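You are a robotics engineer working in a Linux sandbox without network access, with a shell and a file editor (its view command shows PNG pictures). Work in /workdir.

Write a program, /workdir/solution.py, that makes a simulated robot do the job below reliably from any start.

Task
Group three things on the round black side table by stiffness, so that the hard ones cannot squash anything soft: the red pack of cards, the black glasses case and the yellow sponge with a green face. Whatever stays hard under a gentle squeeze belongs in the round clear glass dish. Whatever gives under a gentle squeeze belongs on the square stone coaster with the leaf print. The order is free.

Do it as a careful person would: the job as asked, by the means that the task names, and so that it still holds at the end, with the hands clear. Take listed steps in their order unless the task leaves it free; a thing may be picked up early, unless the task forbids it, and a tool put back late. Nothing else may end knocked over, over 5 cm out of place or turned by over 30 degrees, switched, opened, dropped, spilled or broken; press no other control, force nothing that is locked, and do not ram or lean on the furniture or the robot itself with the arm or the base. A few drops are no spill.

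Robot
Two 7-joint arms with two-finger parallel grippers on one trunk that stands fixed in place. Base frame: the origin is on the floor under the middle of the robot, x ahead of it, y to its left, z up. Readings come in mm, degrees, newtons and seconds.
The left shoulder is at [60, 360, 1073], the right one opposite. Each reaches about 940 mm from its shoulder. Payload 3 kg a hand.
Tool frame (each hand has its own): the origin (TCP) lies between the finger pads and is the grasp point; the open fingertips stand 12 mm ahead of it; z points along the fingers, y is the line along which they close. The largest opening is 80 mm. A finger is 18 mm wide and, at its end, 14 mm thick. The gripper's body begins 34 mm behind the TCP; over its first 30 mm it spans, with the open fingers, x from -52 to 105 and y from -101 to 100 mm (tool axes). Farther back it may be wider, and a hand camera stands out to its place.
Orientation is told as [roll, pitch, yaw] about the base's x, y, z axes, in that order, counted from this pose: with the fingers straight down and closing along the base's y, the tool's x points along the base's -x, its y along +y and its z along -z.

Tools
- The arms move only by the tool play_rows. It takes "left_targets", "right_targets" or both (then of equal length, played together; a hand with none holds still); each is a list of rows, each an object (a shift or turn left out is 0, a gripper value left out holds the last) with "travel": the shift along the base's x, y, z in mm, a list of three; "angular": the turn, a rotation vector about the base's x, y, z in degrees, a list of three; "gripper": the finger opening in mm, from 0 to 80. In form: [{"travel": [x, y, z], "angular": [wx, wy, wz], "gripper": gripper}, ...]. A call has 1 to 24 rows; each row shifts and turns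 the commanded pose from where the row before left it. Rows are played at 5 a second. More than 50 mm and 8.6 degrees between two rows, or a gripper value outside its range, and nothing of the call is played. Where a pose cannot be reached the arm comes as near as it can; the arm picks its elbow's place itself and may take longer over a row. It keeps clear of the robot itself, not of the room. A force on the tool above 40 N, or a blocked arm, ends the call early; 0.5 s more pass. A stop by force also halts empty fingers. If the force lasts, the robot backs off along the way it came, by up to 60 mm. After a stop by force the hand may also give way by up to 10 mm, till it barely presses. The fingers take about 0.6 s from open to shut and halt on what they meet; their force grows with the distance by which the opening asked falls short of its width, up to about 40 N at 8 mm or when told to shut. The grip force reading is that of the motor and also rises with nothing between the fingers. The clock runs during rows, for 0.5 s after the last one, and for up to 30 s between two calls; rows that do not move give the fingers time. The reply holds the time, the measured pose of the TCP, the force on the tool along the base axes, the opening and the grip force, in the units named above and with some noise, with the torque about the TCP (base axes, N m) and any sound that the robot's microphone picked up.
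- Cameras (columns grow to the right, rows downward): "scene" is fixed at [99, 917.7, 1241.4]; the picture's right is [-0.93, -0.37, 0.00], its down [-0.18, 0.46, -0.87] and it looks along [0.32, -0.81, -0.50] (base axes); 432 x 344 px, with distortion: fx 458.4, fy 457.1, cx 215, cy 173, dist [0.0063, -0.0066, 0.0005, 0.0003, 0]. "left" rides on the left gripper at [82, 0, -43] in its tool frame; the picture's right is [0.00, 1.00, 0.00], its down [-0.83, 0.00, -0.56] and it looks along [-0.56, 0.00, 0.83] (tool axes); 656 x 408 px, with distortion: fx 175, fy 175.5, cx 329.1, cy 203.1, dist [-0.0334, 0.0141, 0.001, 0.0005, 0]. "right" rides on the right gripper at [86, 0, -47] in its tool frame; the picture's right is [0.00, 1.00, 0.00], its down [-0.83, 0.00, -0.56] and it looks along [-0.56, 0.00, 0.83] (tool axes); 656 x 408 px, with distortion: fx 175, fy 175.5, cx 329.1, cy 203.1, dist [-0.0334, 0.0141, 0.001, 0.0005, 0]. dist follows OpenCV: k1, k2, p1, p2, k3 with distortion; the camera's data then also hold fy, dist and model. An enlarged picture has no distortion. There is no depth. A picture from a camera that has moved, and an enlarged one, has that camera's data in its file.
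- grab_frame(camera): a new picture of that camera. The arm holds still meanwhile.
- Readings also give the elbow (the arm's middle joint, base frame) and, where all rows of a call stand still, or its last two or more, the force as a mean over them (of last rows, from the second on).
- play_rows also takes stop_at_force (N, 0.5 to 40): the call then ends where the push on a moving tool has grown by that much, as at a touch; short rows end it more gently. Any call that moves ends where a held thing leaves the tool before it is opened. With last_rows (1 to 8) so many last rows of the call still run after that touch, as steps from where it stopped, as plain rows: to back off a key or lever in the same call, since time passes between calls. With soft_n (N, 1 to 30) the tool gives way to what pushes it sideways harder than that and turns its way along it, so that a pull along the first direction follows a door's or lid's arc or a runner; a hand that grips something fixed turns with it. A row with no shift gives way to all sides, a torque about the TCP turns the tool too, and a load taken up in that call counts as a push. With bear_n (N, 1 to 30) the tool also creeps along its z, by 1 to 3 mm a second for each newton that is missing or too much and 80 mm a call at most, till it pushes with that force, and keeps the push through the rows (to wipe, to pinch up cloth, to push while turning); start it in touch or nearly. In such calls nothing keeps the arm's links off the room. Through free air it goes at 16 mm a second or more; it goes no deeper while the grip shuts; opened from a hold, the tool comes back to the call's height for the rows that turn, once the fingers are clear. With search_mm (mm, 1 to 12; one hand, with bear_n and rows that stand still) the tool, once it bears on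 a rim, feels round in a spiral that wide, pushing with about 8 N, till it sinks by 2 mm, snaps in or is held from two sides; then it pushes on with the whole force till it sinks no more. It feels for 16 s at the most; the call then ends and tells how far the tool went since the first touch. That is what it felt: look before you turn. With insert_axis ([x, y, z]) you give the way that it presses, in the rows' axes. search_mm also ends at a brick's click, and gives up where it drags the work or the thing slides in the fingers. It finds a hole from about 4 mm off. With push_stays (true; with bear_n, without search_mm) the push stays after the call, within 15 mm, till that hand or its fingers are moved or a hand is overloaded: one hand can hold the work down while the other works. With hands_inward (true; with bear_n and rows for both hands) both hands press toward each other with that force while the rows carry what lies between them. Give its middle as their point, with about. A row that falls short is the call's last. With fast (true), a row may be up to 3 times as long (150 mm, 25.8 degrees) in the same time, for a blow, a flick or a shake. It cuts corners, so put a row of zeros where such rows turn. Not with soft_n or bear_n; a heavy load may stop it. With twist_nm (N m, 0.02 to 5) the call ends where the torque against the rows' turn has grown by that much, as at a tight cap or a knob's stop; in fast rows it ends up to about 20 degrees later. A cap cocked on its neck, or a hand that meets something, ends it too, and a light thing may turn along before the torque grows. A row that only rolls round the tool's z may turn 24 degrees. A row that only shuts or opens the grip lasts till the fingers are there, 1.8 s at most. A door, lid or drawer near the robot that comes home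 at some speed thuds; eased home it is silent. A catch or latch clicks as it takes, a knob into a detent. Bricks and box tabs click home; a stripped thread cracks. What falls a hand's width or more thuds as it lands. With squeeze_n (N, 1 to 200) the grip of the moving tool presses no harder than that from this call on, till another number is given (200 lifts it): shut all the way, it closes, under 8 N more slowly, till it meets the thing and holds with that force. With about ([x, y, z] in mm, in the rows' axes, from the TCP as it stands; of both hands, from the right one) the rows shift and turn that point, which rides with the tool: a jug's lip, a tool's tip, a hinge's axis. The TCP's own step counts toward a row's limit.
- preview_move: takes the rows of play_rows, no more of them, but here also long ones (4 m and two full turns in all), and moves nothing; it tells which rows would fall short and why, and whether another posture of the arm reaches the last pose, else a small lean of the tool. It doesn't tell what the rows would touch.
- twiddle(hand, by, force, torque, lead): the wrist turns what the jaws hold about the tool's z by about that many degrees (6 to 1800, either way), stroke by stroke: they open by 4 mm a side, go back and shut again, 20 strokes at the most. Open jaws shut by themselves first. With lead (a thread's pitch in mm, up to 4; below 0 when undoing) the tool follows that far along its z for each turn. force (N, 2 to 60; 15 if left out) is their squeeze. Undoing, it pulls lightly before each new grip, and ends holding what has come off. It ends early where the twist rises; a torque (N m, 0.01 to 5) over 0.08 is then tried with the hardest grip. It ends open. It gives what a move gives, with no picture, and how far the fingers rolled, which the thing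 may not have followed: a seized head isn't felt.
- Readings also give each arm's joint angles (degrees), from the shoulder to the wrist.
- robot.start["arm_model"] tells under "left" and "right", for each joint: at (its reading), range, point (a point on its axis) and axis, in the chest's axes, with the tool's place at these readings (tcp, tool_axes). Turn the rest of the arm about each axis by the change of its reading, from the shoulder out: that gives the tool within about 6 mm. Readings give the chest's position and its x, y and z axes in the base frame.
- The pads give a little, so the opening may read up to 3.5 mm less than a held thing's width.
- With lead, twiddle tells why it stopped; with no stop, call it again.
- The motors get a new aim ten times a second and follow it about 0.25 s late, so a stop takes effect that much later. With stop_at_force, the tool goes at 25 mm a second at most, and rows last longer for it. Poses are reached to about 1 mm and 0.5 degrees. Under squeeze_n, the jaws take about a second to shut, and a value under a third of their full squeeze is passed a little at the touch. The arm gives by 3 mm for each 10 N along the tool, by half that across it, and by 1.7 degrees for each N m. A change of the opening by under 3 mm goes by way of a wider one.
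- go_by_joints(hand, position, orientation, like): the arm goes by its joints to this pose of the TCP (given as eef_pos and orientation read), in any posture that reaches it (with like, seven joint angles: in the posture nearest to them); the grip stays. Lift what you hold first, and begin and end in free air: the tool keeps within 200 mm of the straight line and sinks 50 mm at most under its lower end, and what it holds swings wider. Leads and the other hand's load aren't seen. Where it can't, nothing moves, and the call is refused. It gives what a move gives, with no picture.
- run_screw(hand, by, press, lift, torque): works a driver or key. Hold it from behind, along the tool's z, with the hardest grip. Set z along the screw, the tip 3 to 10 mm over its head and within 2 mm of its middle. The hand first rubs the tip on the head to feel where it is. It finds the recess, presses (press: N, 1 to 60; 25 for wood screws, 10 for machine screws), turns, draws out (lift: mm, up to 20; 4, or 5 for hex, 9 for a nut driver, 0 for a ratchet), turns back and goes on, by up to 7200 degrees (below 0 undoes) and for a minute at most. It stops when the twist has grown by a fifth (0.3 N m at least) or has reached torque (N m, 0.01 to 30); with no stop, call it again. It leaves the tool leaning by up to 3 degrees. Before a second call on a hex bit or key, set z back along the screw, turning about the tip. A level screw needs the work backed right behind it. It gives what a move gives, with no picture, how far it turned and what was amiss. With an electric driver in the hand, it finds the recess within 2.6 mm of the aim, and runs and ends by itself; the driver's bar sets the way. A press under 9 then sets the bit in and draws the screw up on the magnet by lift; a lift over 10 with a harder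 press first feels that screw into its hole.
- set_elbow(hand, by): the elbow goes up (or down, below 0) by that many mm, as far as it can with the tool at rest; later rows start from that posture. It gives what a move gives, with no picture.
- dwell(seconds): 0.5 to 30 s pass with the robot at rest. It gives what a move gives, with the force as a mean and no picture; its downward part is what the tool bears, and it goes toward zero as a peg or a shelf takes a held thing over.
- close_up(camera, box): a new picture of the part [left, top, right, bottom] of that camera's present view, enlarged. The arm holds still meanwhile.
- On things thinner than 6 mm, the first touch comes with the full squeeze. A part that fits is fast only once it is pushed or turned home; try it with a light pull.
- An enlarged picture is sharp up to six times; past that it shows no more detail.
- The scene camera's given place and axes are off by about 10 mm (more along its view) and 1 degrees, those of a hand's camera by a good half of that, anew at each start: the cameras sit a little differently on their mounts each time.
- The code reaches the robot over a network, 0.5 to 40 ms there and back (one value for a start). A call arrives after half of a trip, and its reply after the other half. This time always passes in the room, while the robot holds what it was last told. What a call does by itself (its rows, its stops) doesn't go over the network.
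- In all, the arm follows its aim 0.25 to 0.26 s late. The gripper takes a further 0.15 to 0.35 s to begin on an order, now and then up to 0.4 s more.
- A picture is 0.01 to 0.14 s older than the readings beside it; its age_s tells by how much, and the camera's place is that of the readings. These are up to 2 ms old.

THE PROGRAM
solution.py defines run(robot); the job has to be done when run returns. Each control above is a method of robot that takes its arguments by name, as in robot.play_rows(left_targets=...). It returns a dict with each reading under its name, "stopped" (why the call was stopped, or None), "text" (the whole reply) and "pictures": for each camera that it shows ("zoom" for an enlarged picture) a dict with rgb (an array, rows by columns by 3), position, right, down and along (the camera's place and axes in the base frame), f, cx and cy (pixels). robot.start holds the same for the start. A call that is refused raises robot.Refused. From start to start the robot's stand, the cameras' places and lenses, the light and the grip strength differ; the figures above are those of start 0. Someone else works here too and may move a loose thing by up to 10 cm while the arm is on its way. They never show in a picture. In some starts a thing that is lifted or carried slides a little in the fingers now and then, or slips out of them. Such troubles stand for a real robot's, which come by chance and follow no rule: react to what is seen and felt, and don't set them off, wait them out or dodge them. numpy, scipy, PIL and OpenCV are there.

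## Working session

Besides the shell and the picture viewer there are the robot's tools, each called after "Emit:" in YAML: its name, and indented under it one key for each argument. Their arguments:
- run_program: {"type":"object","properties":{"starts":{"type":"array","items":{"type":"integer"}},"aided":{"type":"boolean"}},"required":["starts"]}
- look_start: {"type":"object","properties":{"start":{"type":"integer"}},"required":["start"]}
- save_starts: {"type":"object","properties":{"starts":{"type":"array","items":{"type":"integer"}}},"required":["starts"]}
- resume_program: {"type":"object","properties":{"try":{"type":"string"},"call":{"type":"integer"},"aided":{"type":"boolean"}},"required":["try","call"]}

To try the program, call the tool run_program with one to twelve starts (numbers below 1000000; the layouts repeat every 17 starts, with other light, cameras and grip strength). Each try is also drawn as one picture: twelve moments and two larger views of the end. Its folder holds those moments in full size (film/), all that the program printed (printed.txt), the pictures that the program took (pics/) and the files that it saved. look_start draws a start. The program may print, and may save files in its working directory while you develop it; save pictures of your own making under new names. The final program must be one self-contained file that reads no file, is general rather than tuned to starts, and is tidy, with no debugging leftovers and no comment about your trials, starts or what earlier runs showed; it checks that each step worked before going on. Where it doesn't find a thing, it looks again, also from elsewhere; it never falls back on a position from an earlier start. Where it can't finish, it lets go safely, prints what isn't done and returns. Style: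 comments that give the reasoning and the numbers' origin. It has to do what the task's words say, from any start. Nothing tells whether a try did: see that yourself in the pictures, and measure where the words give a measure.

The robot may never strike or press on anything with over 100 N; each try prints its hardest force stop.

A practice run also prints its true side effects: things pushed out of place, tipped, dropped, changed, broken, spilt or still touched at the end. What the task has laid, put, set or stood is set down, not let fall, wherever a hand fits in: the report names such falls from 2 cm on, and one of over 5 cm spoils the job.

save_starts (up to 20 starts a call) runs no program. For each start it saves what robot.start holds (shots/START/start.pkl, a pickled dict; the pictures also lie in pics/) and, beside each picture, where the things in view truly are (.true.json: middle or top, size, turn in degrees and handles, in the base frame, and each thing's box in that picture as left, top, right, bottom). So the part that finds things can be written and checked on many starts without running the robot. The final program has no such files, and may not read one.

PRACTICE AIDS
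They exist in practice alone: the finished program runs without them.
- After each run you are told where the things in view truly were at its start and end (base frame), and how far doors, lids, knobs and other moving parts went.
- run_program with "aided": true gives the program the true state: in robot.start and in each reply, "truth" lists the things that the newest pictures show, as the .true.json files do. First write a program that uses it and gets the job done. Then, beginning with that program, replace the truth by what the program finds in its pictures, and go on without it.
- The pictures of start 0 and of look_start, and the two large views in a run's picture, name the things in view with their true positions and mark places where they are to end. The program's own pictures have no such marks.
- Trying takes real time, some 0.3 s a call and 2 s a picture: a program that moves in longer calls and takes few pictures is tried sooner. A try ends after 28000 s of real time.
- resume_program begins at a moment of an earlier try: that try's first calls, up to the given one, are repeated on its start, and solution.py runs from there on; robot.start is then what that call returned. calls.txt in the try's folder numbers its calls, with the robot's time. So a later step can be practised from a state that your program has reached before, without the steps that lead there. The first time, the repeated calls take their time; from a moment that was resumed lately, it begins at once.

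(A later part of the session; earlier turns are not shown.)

```bash
cd /workdir && ls && wc -l p1_vision.py p2_scene.py p3_job.py && cat p1_vision.py
```

```text
__pycache__
aided1.py
aided2.py
an1.py
ba0.py
ba1.py
ba2.py
build.sh
col.py
core.py
cov.py
dev_tail.py
ed.py
getp.py
inject.py
lst.py
mont.py
p1_vision.py
p2_scene.py
p3_job.py
pics
runs
sh.sh
shots
solution.py
start0
tc1.py
tc2.py
tv0.py
tv1.py
tv2.py
tv3.py
tv4.py
tv5.py
tv6.py
tv7.py
tv8.py
tv9.py
tw0.py
tw1.py
tw2.py
tw3.py
tw4.py
tw5.py
tw6.py
tw7.py
tw8.py
v
xlib.py
  560 p1_vision.py
  326 p2_scene.py
  475 p3_job.py
 1361 total
import itertools
from dataclasses import dataclass, replace

import cv2
import numpy as np
from scipy.linalg import block_diag
from scipy.ndimage import gaussian_filter1d
from scipy.sparse import coo_matrix
from scipy.sparse.csgraph import connected_components
from scipy.spatial import ConvexHull
from scipy.spatial.transform import Rotation

# ---------------------------------------------------------------- the things
# Lengths are in mm, angles in degrees and forces in N throughout.

UP = np.array([0.0, 0.0, 1.0])
CARDS, CASE, SPONGE = "pack of cards", "glasses case", "sponge"
DISH, COASTER = "glass dish", "stone coaster"
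THINGS = (SPONGE, CARDS, CASE)

# Length, width and height of each thing, and the radii of its rounded edges.
SIZE = {CARDS: (93, 66.5, 18.5), SPONGE: (95, 65, 34), CASE: (161, 62, 40),
        COASTER: (100, 100, 9.5)}
ROUNDING = {CARDS: (2, 2, 0.5), SPONGE: (4, 4, 4), CASE: (31, 27, 18.5), COASTER: (1, 1, 1)}
# A thin rigid bow stands out from one long side of the case. This is its middle line,
# in the case's axes; to the fingers it makes the case 10.5 mm wider.
BOW = np.array([[x, 40 - x * x / 250, 5.7] for x in range(-42, 43, 3)])
BOW_OUT = 10.5
TABLE_RADIUS = 215.0
# The dish's inside, as heights over the table at these radii: a flat floor, then the wall.
DISH_RADII = (64, 71, 79, 87, 95, 103, 105)
DISH_HEIGHTS = (6.5, 11.5, 17, 26.5, 37, 44, 44)
DISH_RADIUS, RIM_HEIGHT = DISH_RADII[-1], DISH_HEIGHTS[-1]


def heading(degrees):
    """The level unit vector at this angle from the base's x."""
    angle = np.radians(degrees)
    return np.stack([np.cos(angle), np.sin(angle), 0 * angle], -1)


def bearing(vector):
    return float(np.degrees(np.arctan2(vector[1], vector[0])))


def turn(rotation_vector):
    return Rotation.from_rotvec(rotation_vector, degrees=True).as_matrix()


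def turn_between(start, end):
    return Rotation.from_matrix(end @ start.T).as_rotvec(degrees=True)


def normalised(vectors):
    return vectors / (np.linalg.norm(vectors, axis=-1, keepdims=True) + 1e-12)


def level_distance(a, b):
    return np.linalg.norm((np.asarray(a) - b)[..., :2], axis=-1)


def swing(start, end):
    """The least turn that takes one unit vector to the other."""
    axis = np.cross(start, end)
    return turn(normalised(axis) * np.degrees(np.arctan2(np.linalg.norm(axis), start @ end)))


def rounded_box(name):
    """Points some 6 mm apart all over the thing's surface, in its own axes."""
    half, radii = np.array(SIZE[name]) / 2, np.array(ROUNDING[name])
    box = np.array(list(itertools.product(*[np.linspace(-h, h, int(h / 3) + 2) for h in half])))
    box = box[np.isclose(abs(box), half).any(1)]
    core = np.clip(box, radii - half, half - radii)
    return core + radii * normalised((box - core) / radii)


# The corners make a thing's outline, and the dish is seen by its rim.
# The skin is all that can touch something else.
SKIN = {name: rounded_box(name) for name in SIZE}
CORNERS = {name: skin[ConvexHull(skin).vertices] for name, skin in SKIN.items()}
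CORNERS[DISH] = DISH_RADIUS * heading(np.arange(0, 360, 5))
SKIN[CASE] = np.vstack([SKIN[CASE], BOW])


@dataclass
class Body:
    """Where a thing is. The columns of axes are its length, width and height."""
    name: str
    centre: np.ndarray
    axes: np.ndarray
    support: float = 0.0  # the share of its outline that the pictures bore out

    def corners(self):
        return self.centre + CORNERS[self.name] @ self.axes.T

    def skin(self):
        return self.centre + SKIN[self.name] @ self.axes.T

    def bottom(self):
        return self.corners()[:, 2].min() - (RIM_HEIGHT if self.name == DISH else 0)

    def upright(self):
        """The normal of the face that is most nearly on top."""
        axis = self.axes[:, abs(self.axes[2]).argmax()]
        return axis * np.sign(axis[2])

    def tilt(self):
        return np.degrees(np.arccos(min(1.0, self.upright()[2])))


# ------------------------------------------------------------------ pictures

class View:
    """A picture with its camera; mount is the correction of the camera's given pose."""

    def __init__(self, picture, camera, mount=np.zeros(6)):
        self.camera = camera
        self.rgb = np.ascontiguousarray(picture["rgb"])
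        self.lens = np.array([[picture["f"], 0, picture["cx"]],
                              [0, picture.get("fy", picture["f"]), picture["cy"]], [0, 0, 1]])
        if picture.get("dist") is not None:
            self.rgb = cv2.undistort(self.rgb, self.lens, np.array(picture["dist"], float))
        self.given_position = np.array(picture["position"], float)
        self.given_axes = Rotation.from_matrix(
            np.column_stack([picture["right"], picture["down"], picture["along"]])).as_matrix()
        self.correct(mount)
        smooth = cv2.GaussianBlur(self.rgb.astype(np.float32) / 255, (0, 0), 0.7)
        self.masks = colour_masks(smooth)
        # In logarithms an edge is as strong in dim light as in bright light;
        # the offset keeps the grain of the darkest parts down.
        self.tones = np.log(smooth + 0.06)

    def correct(self, mount):
        """Shift (first three) and turn (last three) the camera in its own axes."""
        self.position = self.given_position + self.given_axes @ mount[:3]
        self.axes = self.given_axes @ turn(mount[3:])

    def project(self, points):
        seen = (points - self.position) @ self.axes @ self.lens.T
        return seen[..., :2] / np.maximum(seen[..., 2:], 1.0)

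    def rays(self, pixels):
        lifted = np.concatenate([pixels, np.ones_like(pixels[..., :1])], -1)
        return normalised(lifted @ np.linalg.inv(self.lens).T @ self.axes.T)

    def shows(self, pixels):
        height, width = self.rgb.shape[:2]
        return ((pixels > 2) & (pixels < [width - 3, height - 3])).all(-1)

    def sample(self, image, pixels):
        return cv2.remap(image, pixels.astype(np.float32), None, cv2.INTER_LINEAR,
                         borderMode=cv2.BORDER_REPLICATE)


def colour_masks(rgb):
    hue, saturation, value = cv2.split(cv2.cvtColor(rgb, cv2.COLOR_RGB2HSV))
    chroma = saturation * value
    # The wooden floor has a hue of 20 to 30 degrees: red ends below it and yellow begins above.
    # Glare pales the red.
    red = (((hue < 12) | (hue > 345)) & (chroma > 0.13)
           & (saturation > np.interp(value, (0.6, 0.95), (0.5, 0.3))))
    green = (hue > 65) & (hue < 158) & (saturation > 0.27) & (chroma > 0.075)
    # In bright light the yellow pales and its hue rises. The coaster's cream does the same,
    # but has under half the saturation.
    yellow = ((hue > 39) & (hue <= 65) & (chroma > 0.14)
              & (saturation > np.interp(hue, (39, 58), (0.44, 0.25))))
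    pale = (value > 0.5) & (saturation < 0.4) & ~yellow
    return {CARDS: red.astype(np.float32), SPONGE: (green | yellow).astype(np.float32),
            COASTER: pale.astype(np.float32)}


def triangulate(views, pixels, weights):
    """The points nearest to the rays through pixels[point, view], and their misses in pixels."""
    rays = np.stack([view.rays(pixels[:, i]) for i, view in enumerate(views)], 1)
    origins = np.array([view.position for view in views])
    across = (np.eye(3) - rays[..., None] * rays[..., None, :]) * weights[..., None, None]
    points = np.linalg.solve(across.sum(1) + 1e-9 * np.eye(3),
                             (across @ origins[..., None]).sum(1))[..., 0]
    return points, np.stack([view.project(points) - pixels[:, i]
                             for i, view in enumerate(views)], 1)


def match_features(views):
    """Spots that several views show: their pixels[spot, view], and 1 where a view has one."""
    sift = cv2.SIFT_create(1500, contrastThreshold=0.02, enable_precise_upscale=True)
    spots, looks = [], []
    for view in views:
        grey = cv2.cvtColor(view.rgb, cv2.COLOR_RGB2GRAY) / 255
        keys, descriptors = sift.detectAndCompute((255 * grey ** 0.6).astype(np.uint8), None)
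        spots.append(np.array([key.pt for key in keys]).reshape(-1, 2))
        looks.append(descriptors)
    first = np.cumsum([0] + [len(s) for s in spots])
    links = [np.zeros((0, 2), int)]
    for i, j in itertools.combinations(range(len(views)), 2):
        if min(len(spots[i]), len(spots[j])) < 2:
            continue
        pairs = np.array([(best.queryIdx, best.trainIdx)
                          for best, second in cv2.BFMatcher().knnMatch(looks[i], looks[j], k=2)
                          if best.distance < 0.75 * second.distance], int).reshape(-1, 2)
        pixels = np.stack([spots[i][pairs[:, 0]], spots[j][pairs[:, 1]]], 1)
        points, misses = triangulate([views[i], views[j]], pixels, np.ones(pairs.shape))
        # The mounts' errors explain a miss of up to 10 pixels; a spot lies
        # under the cameras and not far under the floor.
        sound = ((np.linalg.norm(misses, axis=2).max(1) < 10) & (points[:, 2] > -300)
                 & (points[:, 2] < min(views[i].position[2], views[j].position[2]) - 80))
        links.append(pairs[sound] + [first[i], first[j]])
    links = np.vstack(links)
    graph = coo_matrix((np.ones(len(links)), links.T), shape=(first[-1], first[-1]))
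    count, labels = connected_components(graph, directed=False)
    pixels, seen = np.zeros((count, len(views), 2)), np.zeros((count, len(views)))
    for i in range(len(views)):
        own = labels[first[i]:first[i + 1]]
        pixels[own, i] = spots[i]
        np.add.at(seen[:, i], own, 1)
    seen = (seen == 1).astype(float)
    shared = seen.sum(1) >= 2
    return pixels[shared], seen[shared]


def calibrate(views):
    """Bundle adjustment: correct the views till they agree, and give each camera's mount."""
    pixels, seen = match_features(views)
    # The mounts are off by some 5 mm, more along the view, and 0.6 degrees. The arm adds
    # an error of its own to each view, under the 1 mm to which it reaches a pose.
    spread = np.concatenate([np.tile([4, 4, 8, 0.6, 0.6, 0.6], 2),
                             np.tile([0.8, 0.8, 0.8, 0.15, 0.15, 0.15], len(views))])

    def misses_for(unknowns, weights):
        parts = unknowns.reshape(-1, 6)
        for view, own in zip(views, parts[2:]):
            view.correct(parts[int(view.camera == "right")] + own)
        return triangulate(views, pixels, weights)

    def trust_in(points, misses, tolerance):
        """A spot counts less the farther it misses, and not at all right before a lens."""
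        depths = np.stack([(points - view.position) @ view.axes[:, 2] for view in views], 1)
        sound = ((depths > 80) | (seen == 0)).all(1, keepdims=True)
        return seen * sound / (1 + (misses ** 2).sum(2) / tolerance ** 2) ** 2, depths

    unknowns, weights = np.zeros(len(spread)), seen
    focal_lengths = np.array([view.lens[0, 0] for view in views])
    # The miss that still counts shrinks step by step, which sheds the false matches.
    for tolerance in (8, 8, 6, 6, 4, 3, 2, 2, 1, 1, 0.7, 0.7, 0.5, 0.5, 0.5):
        trust, depths = trust_in(*misses_for(unknowns, weights), tolerance)
        weights = (trust + 1e-6 * seen) * (focal_lengths / np.maximum(depths, 80)) ** 2
        points, misses = misses_for(unknowns, weights)
        trust = np.minimum(trust, trust_in(points, misses, tolerance)[0])
        scale = np.sqrt(trust)[..., None] / max(0.3, tolerance / 3)  # 0.3 pixels is the grain
        error = (misses * scale).ravel()
        slopes = np.stack([((misses_for(unknowns + 1e-3 * step, weights)[1] * scale).ravel()
                            - error) / 1e-3 for step in np.eye(len(unknowns))], 1)
        unknowns = unknowns - np.linalg.solve(slopes.T @ slopes + np.diag(spread ** -2.0),
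                                              slopes.T @ error + unknowns / spread ** 2)
    misses_for(unknowns, weights)
    return {"left": unknowns[:6], "right": unknowns[6:12]}


# ---------------------------------------------------------- fitting outlines

def silhouette(body, view):
    """The edges of the body's outline: both ends, and the outward normal of the
    plane through each edge and the camera."""
    points = body.corners()
    starts = points[cv2.convexHull(view.project(points).astype(np.float32),
                                   returnPoints=False).ravel()]
    ends = np.roll(starts, -1, 0)
    normals = normalised(np.cross(starts - view.position, ends - view.position))
    return starts, ends, -normals * np.sign(normals @ (body.centre - view.position))[:, None]


def outline(body, view, spacing=3.0):
    """Evenly spread points of the body's outline, with their outward normals."""
    starts, ends, normals = silhouette(body, view)
    lengths = np.linalg.norm(np.cross(ends - starts, normalised(starts - view.position)), axis=1)
    run = np.concatenate([[0], np.cumsum(lengths)])
    places = np.arange(0, run[-1], spacing)
    edge = np.searchsorted(run, places, "right") - 1
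    share = (places - run[edge]) / lengths[edge]
    return starts[edge] + share[:, None] * (ends - starts)[edge], normals[edge]


def outside_by(body, view, rays):
    """How far the rays pass outside the body's outline, and how that changes with its pose."""
    starts, ends, normals = silhouette(body, view)
    angles = rays @ normals.T
    edge = angles.argmax(1)
    along = np.cross((ends - starts)[edge], rays)
    share = -(np.cross(starts[edge] - view.position, rays) * along).sum(1) / (
        (along ** 2).sum(1) + 1e-9)
    nearest = starts[edge] + np.clip(share, 0, 1)[:, None] * (ends - starts)[edge]
    slopes = np.hstack([normals[edge], np.radians(np.cross(nearest - body.centre, normals[edge]))])
    return angles.max(1) * np.linalg.norm(nearest - view.position, axis=1), slopes


def in_sight(view, rays, hiders):
    """Which of the rays pass clear of the bodies that lie in front."""
    clear = np.ones(len(rays), bool)
    for hider in hiders:
        clear &= outside_by(hider, view, rays)[0] > 3
    return clear


def visible_length(body, view, hiders):
    """How many points of the body's outline the view can show. It counts as a quarter
    of them at the least, so that a glimpse is no proof."""
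    points = outline(body, view)[0]
    shown = view.shows(view.project(points))
    shown &= in_sight(view, normalised(points - view.position), hiders)
    return max(shown.sum(), len(points) / 4)


def fit_step(body, guess, marks, spread, tolerance):
    """Move the body's outline toward the marks, each (view, rays, weights). spread says how
    far it may be expected to be from the guess: along, across and up; in roll, pitch and yaw."""
    level = block_diag(*[turn(bearing(guess.axes[:, 0]) * UP)] * 2)
    matrix = level @ np.diag(np.array(spread, float) ** -2) @ level.T
    pull = matrix @ np.concatenate([guess.centre - body.centre,
                                    turn_between(body.axes, guess.axes)])
    for view, rays, weights in marks:
        distance, slopes = outside_by(body, view, rays)
        # Neighbouring marks err together: it takes about five to tell one thing.
        trust = 0.2 * weights / (1 + (distance / tolerance) ** 2) ** 2
        matrix += slopes.T @ (slopes * trust[:, None])
        pull += slopes.T @ (trust * distance)
    step = np.linalg.solve(matrix, pull)
    return replace(body, centre=body.centre + step[:3], axes=turn(step[3:]) @ body.axes)


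def edge_marks(body, view, reach, hiders):
    """For each point of the body's outline, the clearest edge within reach of it."""
    points, normals = outline(body, view)
    step = 0.4
    offsets = np.arange(-reach - 2, reach + 2, step)
    pixels = view.project(points[:, None] + offsets[:, None] * normals[:, None])
    # Smoothing along the outline keeps the edges that run with it.
    profile = gaussian_filter1d(view.sample(view.tones, pixels), 1.5, axis=0, mode="wrap")
    slope = gaussian_filter1d(profile, 0.6 / step, axis=1, order=1) / step
    if body.name == COASTER:
        # Only a fall from pale stone counts, not the edge of what lies on it.
        inside = view.sample(view.masks[COASTER], view.project(
            points[:, None] + (offsets[:, None] - 2) * normals[:, None]))
        strength = np.maximum(0, -slope.mean(2)) * inside / 2
    else:
        strength = np.sqrt((slope ** 2).mean(2))
    # A step of 5 % per mm is a clear edge; a stronger one should not count for much more.
    strength = strength / (strength + 0.05) * view.shows(pixels)
    peaks = (strength >= np.roll(strength, 1, 1)) & (strength >= np.roll(strength, -1, 1))
    best = (strength * peaks * np.exp(-0.5 * (offsets / reach) ** 2)).argmax(1)
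    rows = np.arange(len(points))
    rays = view.rays(pixels[rows, best])
    return view, rays, np.clip(strength[rows, best] * 3 - 0.5, 0, 1) * in_sight(view, rays, hiders)


def fit_edges(guess, views, spread, hiders):
    """Fit the thing's outline to the edges near the guess."""
    body = guess
    for reach in (6, 5, 4, 3, 2, 2):
        marks = [edge_marks(body, view, reach, hiders) for view in views]
        for _ in range(3):
            body = fit_step(body, guess, marks, spread, reach / 2)
    near = sum(weights @ (abs(outside_by(body, view, rays)[0]) < 1.5)
               for view, rays, weights in marks)
    return replace(body, support=near / sum(visible_length(body, view, hiders) for view in views))


def disc(radius):
    return cv2.getStructuringElement(cv2.MORPH_ELLIPSE, (2 * radius + 1, 2 * radius + 1))


def borders_of(mask):
    return cv2.findContours(mask, cv2.RETR_EXTERNAL, cv2.CHAIN_APPROX_NONE)[0]


def colour_marks(name, view, near, hiders):
    """The border of the patch of the thing's colour that lies at the point near."""
    pixels_per_mm = view.lens[0, 0] / np.linalg.norm(near - view.position)
    # Closing bridges the print on the cards. Opening takes off lines under 5 mm,
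    # like the coaster's green ring, and specks of reflection.
    bridge = disc(int(1.5 * pixels_per_mm) + 1 if name == CARDS else 1)
    mask = cv2.morphologyEx(view.masks[name].astype(np.uint8), cv2.MORPH_CLOSE, bridge)
    cv2.drawContours(mask, borders_of(mask), -1, 1, cv2.FILLED)
    mask = cv2.morphologyEx(mask, cv2.MORPH_OPEN, disc(int(2.5 * pixels_per_mm) + 1))
    spot = tuple(map(float, view.project(near)))
    borders = [border for border in borders_of(mask)
               if cv2.pointPolygonTest(border, spot, True) > -30 * pixels_per_mm]
    if not borders:
        return None
    border = max(borders, key=cv2.contourArea)[::max(1, round(3 * pixels_per_mm)), 0].astype(float)
    rays = view.rays(border)
    rays = rays[view.shows(border) & in_sight(view, rays, hiders)]
    return (view, rays, np.ones(len(rays))) if len(rays) > 10 else None


def fit_colour(guess, views, spread, hiders):
    """Fit the thing's outline to that of the patch of its colour near the guess."""
    marks = [colour_marks(guess.name, view, guess.centre, hiders) for view in views]
    marks = [mark for mark in marks if mark is not None]
    if not marks:
        return replace(guess, support=0.0)
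    body = guess
    for tolerance in (20, 12, 8, 5, 4, 3, 2, 2, 1.5):
        body = fit_step(body, guess, marks, spread, tolerance)
    near = sum(np.exp(-0.5 * (outside_by(body, view, rays)[0] / 1.5) ** 2).sum()
               for view, rays, _ in marks)
    return replace(body, support=near / max(
        sum(len(rays) for _, rays, _ in marks),
        sum(visible_length(body, view, hiders) for view in views)))


def fit(guess, views, spread, hiders=()):
    """The cards and the sponge stand out by their colours. The black case on the black
    table, the clear dish and the pale coaster are told better by their edges."""
    method = fit_colour if guess.name in (CARDS, SPONGE) else fit_edges
    return method(guess, views, spread, hiders)


def turned_to_bow(case, views):
    """The case's outline is the same four ways round: take the one that puts its bow where the
    views show a thin line, brighter or darker than what lies 2.5 mm to either side."""
    def evidence(axes):
        points, total = case.centre + BOW @ axes.T, 0.0
        for view in views:
            rays = normalised(points - view.position)
            across = normalised(np.cross(np.gradient(points, axis=0), rays))
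            offsets = np.linspace(-5, 5, 13)[:, None]  # three steps make 2.5 mm
            pixels = view.project(points[:, None] + offsets * across[:, None])
            tones = view.sample(view.tones, pixels).mean(2)
            before, on, after = tones[:, :-6], tones[:, 3:-3], tones[:, 6:]
            line = np.maximum(on - np.maximum(before, after), np.minimum(before, after) - on)
            hidden = (outside_by(case, view, rays)[0] < 0) & (rays @ axes[:, 1] > 0)
            shown = view.shows(pixels[:, 6]) & ~hidden
            # Grain alone scores up to 0.3; less than that speaks against a bow in plain sight.
            total += (shown @ (np.tanh(line / 0.05) - 0.3)).max()
        return total

    ways = [case.axes * signs for signs in ((1, 1, 1), (-1, -1, 1), (1, -1, -1), (-1, 1, -1))]
    return replace(case, axes=max(ways, key=evidence))


def plainest(fits):
    """Of fits listed from the plainest explanation on, the first that is about the best."""
    best = max(body.support for body in fits)
    return next(body for body in fits if body.support > best - 0.07)


# ------------------------------------------------------- searching the table

CELL = 2.0  # the grain of the maps of the table


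def grid(middle, half, cell=CELL):
    """The points of a level square round the middle, in rows of y and columns of x."""
    steps = np.arange(-half, half + cell / 2, cell)
    x, y = np.meshgrid(steps, steps)
    return middle + np.dstack([x, y, 0 * x])


class Map:
    """What the views show at the points of a level grid, seen from above."""

    def __init__(self, views, points):
        self.views, self.points = views, points
        self.pixels = [view.project(points) for view in views]
        self.shown = [view.shows(pixels) for view, pixels in zip(views, self.pixels)]

    def colour(self, name):
        """The share of the views in which each cell has the thing's colour."""
        return sum(view.sample(view.masks[name], pixels) * shown for view, pixels, shown
                   in zip(self.views, self.pixels, self.shown)) / len(self.views)

    def edges(self):
        """The edges' directions as doubled angles: an edge that lies in this plane adds
        up over the views, whichever side is the brighter, while clutter cancels."""
        total = 0
        for view, pixels, shown in zip(self.views, self.pixels, self.shown):
            tones = cv2.GaussianBlur(view.sample(view.tones, pixels), (0, 0), 0.6)
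            slope = (np.gradient(tones, axis=1) + 1j * np.gradient(tones, axis=0)) / CELL
            total = total + shown * (slope ** 2).mean(2) / ((abs(slope) ** 2).mean(2) + 0.025 ** 2)
        return total / len(self.views)


def correlate(image, stencil):
    return cv2.filter2D(image.astype(np.float32), -1, stencil.astype(np.float32),
                        borderType=cv2.BORDER_CONSTANT)


def stencils(name, yaw):
    """The thing's footprint, and its outline as doubled angles, each with a sum of 1."""
    corners = (CORNERS[name] @ turn(yaw * UP).T)[:, :2] / CELL
    half = int(abs(corners).max()) + 5
    area = np.zeros((2 * half + 1, 2 * half + 1), np.uint8)
    hull = cv2.convexHull(((corners + half) * 16).round().astype(np.int32))
    cv2.fillConvexPoly(area, hull, 255, cv2.LINE_8, 4)
    area = cv2.GaussianBlur(area / 255, (0, 0), 1.3)
    slope = np.gradient(area, axis=1) + 1j * np.gradient(area, axis=0)
    return area / area.sum(), slope ** 2 / (abs(slope) ** 2).sum()


def outline_guesses(name, views, middle):
    """The likeliest poses of the case, the dish or the coaster, by their outlines."""
    yaws = {CASE: range(0, 180, 5), COASTER: range(0, 90, 5), DISH: [0]}[name]
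    # The case may lie on the table, in the dish or on another thing.
    rises = {CASE: (20, 35, 50, 65), COASTER: [SIZE[COASTER][2] / 2], DISH: [RIM_HEIGHT]}[name]
    found = []
    for rise in rises:
        plane = Map(views, grid(middle + rise * UP, TABLE_RADIUS + 90))
        edges = plane.edges()
        cards, sponge, coaster = (plane.colour(other) for other in (CARDS, SPONGE, COASTER))
        for yaw in yaws:
            area, border = stencils(name, yaw)
            score = correlate(edges.real, border.real) + correlate(edges.imag, border.imag)
            if name == CASE:  # it is dark all over
                score -= correlate(cards + sponge + coaster, area)
            elif name == COASTER:  # it is pale, where the sponge doesn't cover it
                score += correlate(coaster + 0.5 * sponge, area)
            score[level_distance(plane.points, middle) > TABLE_RADIUS] = -np.inf
            best = np.unravel_index(score.argmax(), score.shape)
            found.append((score[best], Body(name, plane.points[best], turn(yaw * UP))))
    guesses = []
    for _, body in sorted(found, key=lambda pair: -pair[0]):
        if all(np.linalg.norm(body.centre - other.centre) > 10
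               or abs(body.axes[:, 0] @ other.axes[:, 0]) < 0.98 for other in guesses):
            guesses.append(body)
    if name != CASE:
        return guesses[:1]
    return [replace(body, axes=body.axes @ turn([0, pitch, 0]))
            for body in guesses[:4] for pitch in (0, 15, -15)]


def colour_guesses(name, views, middle):
    """Poses to try at the biggest patch of the thing's colour: flat, on a side and on end."""
    spots = []
    for rise in (-10, 10, 25, 40, 55):
        plane = Map(views, grid(middle + rise * UP, TABLE_RADIUS + 60))
        score = cv2.GaussianBlur(plane.colour(name) ** 2, (0, 0), 20 / CELL)
        best = np.unravel_index(score.argmax(), score.shape)
        spots.append((score[best], plane.points[best]))
    centre = max(spots, key=lambda pair: pair[0])[1]
    return [Body(name, centre, turn(yaw * UP) @ turn(attitude))
            for attitude in ((0, 0, 0), (40, 0, 0), (-40, 0, 0), (90, 0, 0), (0, 90, 0))
            for yaw in range(0, 180, 45)]


def rough_places(views):
    """Where the views agree on red and on green at one height, anywhere within the arms'
    reach: the rough places of the cards and the sponge, or None."""
    cell, layers = 8, []
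    for height in range(300, 900, 10):
        plane = Map(views, grid(np.array([600.0, 0, height]), 480, cell))
        spots = []
        for name in (CARDS, SPONGE):
            # One view alone proves nothing: count the pairs of views that agree.
            votes = plane.colour(name) * len(views)
            score = cv2.GaussianBlur(votes * np.maximum(0, votes - 1) / 2, (0, 0), 20 / cell)
            best = np.unravel_index(score.argmax(), score.shape)
            spots.append((score[best], plane.points[best]))
        (red, cards), (green, sponge) = spots
        if min(red, green) > 0.4 and level_distance(cards, sponge) < 2 * TABLE_RADIUS:
            layers.append((red * green, cards, sponge))
    return max(layers, key=lambda layer: layer[0])[1:] if layers else None
```

```bash
cd /workdir && cat p2_scene.py
```

```text
# ------------------------------------------------- what stands on the table

# How far a fit may stray from its guess: along, across and up; in roll, pitch and yaw.
FREE = {CARDS: (30, 30, 20, 30, 30, 30), SPONGE: (30, 30, 20, 30, 30, 30),
        CASE: (10, 10, 10, 3, 8, 8)}  # the case is too round for a fit to find its roll
SLIDING = (15, 15, 0.01, 0.01, 0.01, 15)
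SLIDING_OR_RISING = (15, 15, 8, 0.01, 0.01, 15)
# Clutter bears out some of any outline, more of it by edges than by colour.
LEAST_SUPPORT = {CARDS: 0.35, SPONGE: 0.35, CASE: 0.5, DISH: 0.5, COASTER: 0.5}
SURE_SUPPORT = 0.7


def tops(body, points):
    """The height of the body's top over each of the points; minus infinity beside it."""
    if body.name == DISH:
        return body.bottom() + np.interp(level_distance(points, body.centre),
                                         DISH_RADII, DISH_HEIGHTS, right=-np.inf)
    faces = ConvexHull(body.skin()).equations
    slopes = np.where(abs(faces[:, 2]) < 1e-6, 1e-6, faces[:, 2])
    limits = -(points[:, :2] @ faces[:, :2].T + faces[:, 3]) / slopes
    top = limits[:, slopes > 0].min(1)
    return np.where(top >= limits[:, slopes < 0].max(1), top, -np.inf)


class Relief:
    """The heights of the table and the bodies on it, each widened by so many cells."""

    def __init__(self, middle, bodies, margin):
        points = grid(middle, TABLE_RADIUS + 150)
        self.origin = points[0, 0, :2]
        heights = points[..., 2].copy()
        for body in bodies:
            corners = body.corners()
            near = ((points > corners.min(0) - BOW_OUT)
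                    & (points < corners.max(0) + BOW_OUT))[..., :2].all(-1)
            heights[near] = np.maximum(heights[near], tops(body, points[near]))
        self.heights = cv2.dilate(heights, disc(margin))

    def clearance(self, points):
        """How far a set of points (the last axis but one) could sink before it touches."""
        cells = ((points[..., :2] - self.origin) / CELL).round().astype(int)
        cells = np.clip(cells, 0, len(self.heights) - 1)
        return (points[..., 2] - self.heights[cells[..., 1], cells[..., 0]]).min(-1)


class Scene:
    """The middle of the table top, and each body as it was last seen."""

    def __init__(self, views, middle):
        self.middle, self.bodies, self.missing = np.array(middle), {}, []
        # The coloured things are found at any height. The lower of them tells the table's
        # well enough to find the rest, and the median of all five tells it to a mm or two.
        for names, pick in (((CARDS, SPONGE), min), ((CASE, DISH, COASTER), np.median)):
            for name in names:
                body = self.search(name, views, FREE.get(name, SLIDING_OR_RISING), [])
                if body.support >= LEAST_SUPPORT[name]:
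                    self.bodies[name] = body
            if self.bodies:
                self.middle[2] = pick([body.bottom() for body in self.bodies.values()])
        if len(self.bodies) == 5:
            corners = np.vstack([body.corners() for body in self.bodies.values()])
            self.middle[:2] = cv2.minEnclosingCircle(corners[:, :2].astype(np.float32))[0]
        for name in self.bodies.keys() & {DISH, COASTER}:
            self.bodies[name].centre[2] += self.middle[2] - self.bodies[name].bottom()
        self.update(views)

    def relief(self, without=None, margin=1):
        return Relief(self.middle, [body for name, body in self.bodies.items()
                                    if name != without], margin)

    def search(self, name, views, spread, hiders):
        """The best fit of the body anywhere on the table. Its last pose is tried first."""
        def best_of(guesses):
            return max((fit(guess, views, spread, hiders) for guess in guesses),
                       key=lambda body: body.support)

        fits = []
        if name in self.bodies:
            fits = [fit(self.bodies[name], views, SLIDING, hiders), best_of([self.bodies[name]])]
        if not fits or plainest(fits).support < SURE_SUPPORT:
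            guesses = colour_guesses if name in (CARDS, SPONGE) else outline_guesses
            fits.append(best_of(guesses(name, views, self.middle)))
        if name == CASE:
            case = plainest(fits)
            fits.append(best_of(replace(case, axes=case.axes @ turn([roll, 0, 0]))
                                for roll in (25, -25, 50, -50, 90)))
        return plainest(fits)

    def update(self, views):
        """Find every body anew. One that the views don't show is listed as missing."""
        found, hiders = {}, {}
        for name in (CASE, SPONGE, CARDS, COASTER, DISH):  # the tall things hide the low ones
            hiders[name] = [found[other] for other in THINGS if other in found]
            body = self.search(name, views, FREE.get(name, SLIDING), hiders[name])
            if body.support >= LEAST_SUPPORT[name]:
                found[name] = body
        self.bodies.update(found)
        self.missing = [name for name in hiders if name not in found]
        for name in found.keys() & THINGS:
            self.bodies[name] = self.laid_flat(found[name], views, hiders[name])
        if CASE in found:
            self.bodies[CASE] = turned_to_bow(self.bodies[CASE], views)

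    def laid_flat(self, body, views, hiders):
        """Outlines tell height and tilt less well than the rule that things lie on something:
        take the body as resting level, if the views bear that out about as well."""
        level = replace(body, axes=swing(body.upright(), UP) @ body.axes)
        drop = self.relief(body.name, 0).clearance(level.skin())
        if body.tilt() > 25 or abs(drop) > 12:
            return body
        level = replace(level, centre=level.centre - drop * UP)
        return plainest([fit(level, views, SLIDING, hiders), body])

    def lies_in(self, name, place):
        """Whether the thing is borne by the dish or the coaster."""
        thing, holder = self.bodies[name], self.bodies[place]
        if place == DISH:
            return (level_distance(thing.centre, holder.centre) < DISH_RADII[0] + 5
                    and thing.bottom() < holder.centre[2] - 5)
        # With its middle 25 mm off, half the coaster's half width, two thirds are still on it.
        return abs((thing.centre - holder.centre) @ holder.axes)[:2].max() < 25

    def lies_well(self, name, place):
        """Whether it is flat on the middle of the coaster, or down within the dish's rim."""
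        thing, holder = self.bodies[name], self.bodies[place]
        if place == DISH:
            return (thing.centre[2] < holder.centre[2] + 1
                    and level_distance(thing.corners(), holder.centre).max() < DISH_RADIUS + 3)
        return level_distance(thing.centre, holder.centre) < 15 and thing.tilt() < 20

    def leaves_room(self, name):
        """Whether the thing keeps to one half of the dish, give or take 10 mm:
        a rounded thing beside it overhangs it by that much."""
        offsets = self.bodies[name].corners() - self.bodies[DISH].centre
        return (offsets @ heading(np.arange(0, 360, 10)).T).min(0).max() > -10

    def is_covered(self, name):
        """Whether another thing lies on it."""
        thing = self.bodies[name]
        return any(other.centre[2] > thing.centre[2] + 8
                   and np.isfinite(tops(thing, other.skin())).mean() > 0.2
                   for other in self.bodies.values()
                   if other.name in THINGS and other is not thing)


# ------------------------------------------------ where the hand should go

DOWN = np.diag([-1.0, 1.0, -1.0])  # the tool's axes at an orientation of zero
WIDEST = 80.0
# How far over a thing's middle the TCP goes. The fingertips, 12 mm ahead, then stop 3 mm
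# above the table at the cards, and 9 mm at the thicker two.
GRASP_RISE = {CARDS: 6, SPONGE: 4, CASE: 1}
SLIDING_GAP = 30.0  # two fingertips this far apart slide a thing without turning it


@dataclass
class Pose:
    """A pose of the TCP. The columns of axes are the tool's x, y and z."""
    position: np.ndarray
    axes: np.ndarray

    def moved(self, shift):
        return Pose(self.position + shift, self.axes)

    def at_height(self, height):
        return self.moved((height - self.position[2]) * UP)

    def carrying(self, hold):
        """Where a body that is given in the tool's axes would be."""
        return replace(hold, centre=self.position + self.axes @ hold.centre,
                       axes=self.axes @ hold.axes)

    def differs_from(self, other):
        """The distance to another pose, with a degree counted as a mm."""
        return (np.linalg.norm(self.position - other.position)
                + np.linalg.norm(turn_between(self.axes, other.axes)))


@dataclass
class Grasp:
    """A sound grasp has room for the open fingers, and gets their tips under the thing's middle."""
    arm: "Arm"
    pose: Pose
    width: float
    sound: bool


def cheapest(options):
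    """Of pairs of a cost and a plan, the plan that costs least; None if there is no feasible one."""
    cost, plan = min(options, default=(np.inf, None), key=lambda option: option[0])
    return plan if cost < np.inf else None


def hand_points(opening):
    """Points on the fingers, which thicken toward their roots, and under the gripper's
    body and its camera, in the tool's axes."""
    fingers = [(x, side * (opening / 2 + share * (14 + (12 - z) / 4)), z)
               for x in (-9, 0, 9) for side in (-1, 1) for share in (0, 0.5, 1)
               for z in (12, 0, -12, -24)]
    body = [(x, y, -34) for x in range(-52, 106, 13) for y in range(-100, 101, 10)
            if abs(x) < 40 or abs(y) <= 60]
    return np.array(fingers + body, float)


def square_grasps(thing):
    """For each way to close on two opposite faces from above: the tool's axes square to the
    thing, its width between the pads, how far the middle of that width is off its centre along
    the tool's y, and its half height along the fingers."""
    for across in (1, 2):  # all three things are too long to be taken end to end
        if abs(thing.axes[2, across]) > 0.75:
            continue
        width, aside = SIZE[thing.name][across], 0.0
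        if thing.name == CASE and across == 1:
            # Aim 1 mm further toward the bow: a finger that lands on it rolls the case over,
            # while one that lands on the other, round side only nudges it.
            width, aside = width + BOW_OUT, BOW_OUT / 2 + 1
        along = max({0, 1, 2} - {across}, key=lambda axis: abs(thing.axes[2, axis]))
        z = -thing.axes[:, along] * np.sign(thing.axes[2, along])
        for sign in (1, -1):
            y = sign * thing.axes[:, across]
            yield (np.column_stack([np.cross(y, z), y, z]), width, sign * aside,
                   SIZE[thing.name][along] / 2)


def plan_grasp(scene, name, arms, failed):
    """The best grasp, or None if no arm can get at it. It should be sound, square, central
    and deep, and unlike those that have failed."""
    thing, relief, hand = scene.bodies[name], scene.relief(name), hand_points(WIDEST)
    # The round case is gripped as well at any roll, but only below its widest line.
    roll_cost, most_roll = (0.1, 25) if name == CASE else (0.3, 15)
    options = []
    for square, width, aside, half_height in square_grasps(thing):
        # A finger may pass as near as 3 mm to the thing, to keep off what lies beside it.
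        spare = np.clip((WIDEST - width) / 2 - 3, 0, 8)
        shifts, sides, shallows = np.array(list(itertools.product(
            (0, -10, 10, -20, 20), {0, -spare, spare}, (0, 2, 4, 7, 10)))).T
        # A tall thing must stay clear of the gripper's body, 34 mm behind the TCP.
        rises = max(GRASP_RISE[name], half_height - 26) + shallows
        for roll, pitch in itertools.product(range(-25, 26, 5), range(-30, 31, 10)):
            axes = square @ turn([roll, pitch, 0])
            lean = np.degrees(np.arccos(min(1.0, -axes[2, 2])))
            if lean > 40:
                continue
            positions = (thing.centre + np.outer(shifts, square[:, 0])
                         + np.outer(aside + sides, axes[:, 1]) - np.outer(rises, axes[:, 2]))
            room = np.minimum(relief.clearance(positions[:, None] + hand @ axes.T),
                              34 + (thing.corners() @ axes[:, 2]).min() - positions @ axes[:, 2])
            sound = (room > -1) & (shallows <= 4) & (abs(roll) <= most_roll)
            costs = (roll_cost * abs(roll) + 0.1 * (abs(pitch) + lean + abs(shifts))
                     + 0.3 * abs(sides) + 0.6 * shallows + 2 * np.maximum(0, 2 - room) + 20 * ~sound)
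            for arm in arms:
                totals = np.where(room > -8, costs + arm.strain(positions, axes), np.inf)
                options += [(totals[i], Grasp(arm, Pose(positions[i], axes), width, sound[i]))
                            for i in np.argsort(totals)[:10] if totals[i] < np.inf]
    # The hand turned half round is the same grasp, so failures count for both.
    failed = failed + [Pose(pose.position, pose.axes * (-1, -1, 1)) for pose in failed]
    options = [(cost + sum(max(0, 10 - grasp.pose.differs_from(pose) / 2) for pose in failed), grasp)
               for cost, grasp in sorted(options, key=lambda option: option[0])[:400]]
    return cheapest(options)


def plan_slide(scene, name, arms):
    """How to slide the thing, by two fingertips on its top, to where the fingers will fit
    round it: (arm, pose at the touch, shift), or None."""
    thing, others = scene.bodies[name], scene.relief(name)
    # Wherever it lies now, it will end level on the table or on the dish's floor.
    level = replace(thing, axes=swing(thing.upright(), UP) @ thing.axes)
    level = replace(level, centre=level.centre + max(0, scene.middle[2] - level.bottom()) * UP)
    skin, shifts = level.skin(), []

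    def overlap(shift):
        return (others.clearance(skin[:, None] + shift) < -4).mean()

    for angle, length in itertools.product(range(0, 360, 15), (25, 40, 55, 70, 90)):
        shift = length * heading(angle)
        room = max(others.clearance(level.centre + shift + 6 * UP + aside * square[:, 1]
                                    + hand_points(WIDEST + 8) @ square.T)
                   for square, _, aside, _ in square_grasps(level))
        # It may end as near to the table's edge as things lay at first, and
        # on the way it must not get further in among the others.
        off_middle = level_distance(thing.centre + shift, scene.middle)
        if (room > 0 and off_middle < TABLE_RADIUS - 60 and overlap(shift) == 0
                and overlap(shift / 3) <= overlap(0) + 0.01):
            shifts.append((length + off_middle, shift))
    shift = cheapest(shifts)
    if shift is None:
        return None
    touch = thing.centre + (tops(thing, thing.centre[None])[0] + 12 - thing.centre[2]) * UP
    lengthwise, options = thing.axes[:, int(abs(thing.axes[2, 0]) > 0.7)], []
    for y, pitch in itertools.product((lengthwise, -lengthwise), (0, -10, 10, -20, 20, -30, 30)):
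        x = normalised(np.cross(y, -UP))
        axes = np.column_stack([x, y, np.cross(x, y)]) @ turn([0, pitch, 0])
        if others.clearance(touch + hand_points(SLIDING_GAP) @ axes.T) > -1:
            options += [(0.1 * abs(pitch) + arm.strain(np.array([touch, touch + shift]), axes).max(),
                         (arm, Pose(touch, axes), shift)) for arm in arms]
    return cheapest(options)


def plan_release(scene, hold, place, arm, opening, leave_room):
    """The pose at which the held thing would come to rest on the place, or None."""
    holder, relief, hand = scene.bodies[place], scene.relief(hold.name), hand_points(opening)
    held = Pose(np.zeros(3), DOWN).carrying(hold)
    flat = swing(held.upright(), UP) @ DOWN
    if place == COASTER:
        yaws, rolls, offsets = bearing(holder.axes[:, 0]) + np.arange(0, 360, 90), [0], np.zeros(1)
    else:
        # Two things fit side by side, each across the radius and leaning with the wall.
        yaws, rolls, offsets = range(0, 360, 10), range(-16, 17, 4), np.arange(-44.0, 45, 2)
    options = []
    for yaw, roll in itertools.product(yaws, rolls):
        axes = turn(yaw * UP) @ turn([roll, 0, 0]) @ flat
        centres = holder.centre + np.outer(offsets, heading(yaw + 90))
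        skin = SKIN[hold.name] @ (axes @ hold.axes).T
        centres -= np.outer(relief.clearance(centres[:, None] + skin), UP)
        positions = centres - axes @ hold.centre
        room = relief.clearance(positions[:, None] + hand @ axes.T)
        wrist_turn = arm.yaw(positions[0], axes) - arm.yaw(arm.aim.position, arm.aim.axes)
        costs = (centres[:, 2] + 0.1 * abs(roll) + 0.7 * np.maximum(0, -room)
                 + arm.strain(positions, axes) + 0.02 * abs(wrist_turn))
        if leave_room:
            # It slides some 6 mm back down the wall when it is let go.
            costs += 2 * abs(abs(offsets) - SIZE[hold.name][1] / 2 - 5)
        options.append((costs.min(), Pose(positions[costs.argmin()], axes)))
    return cheapest(options)
```

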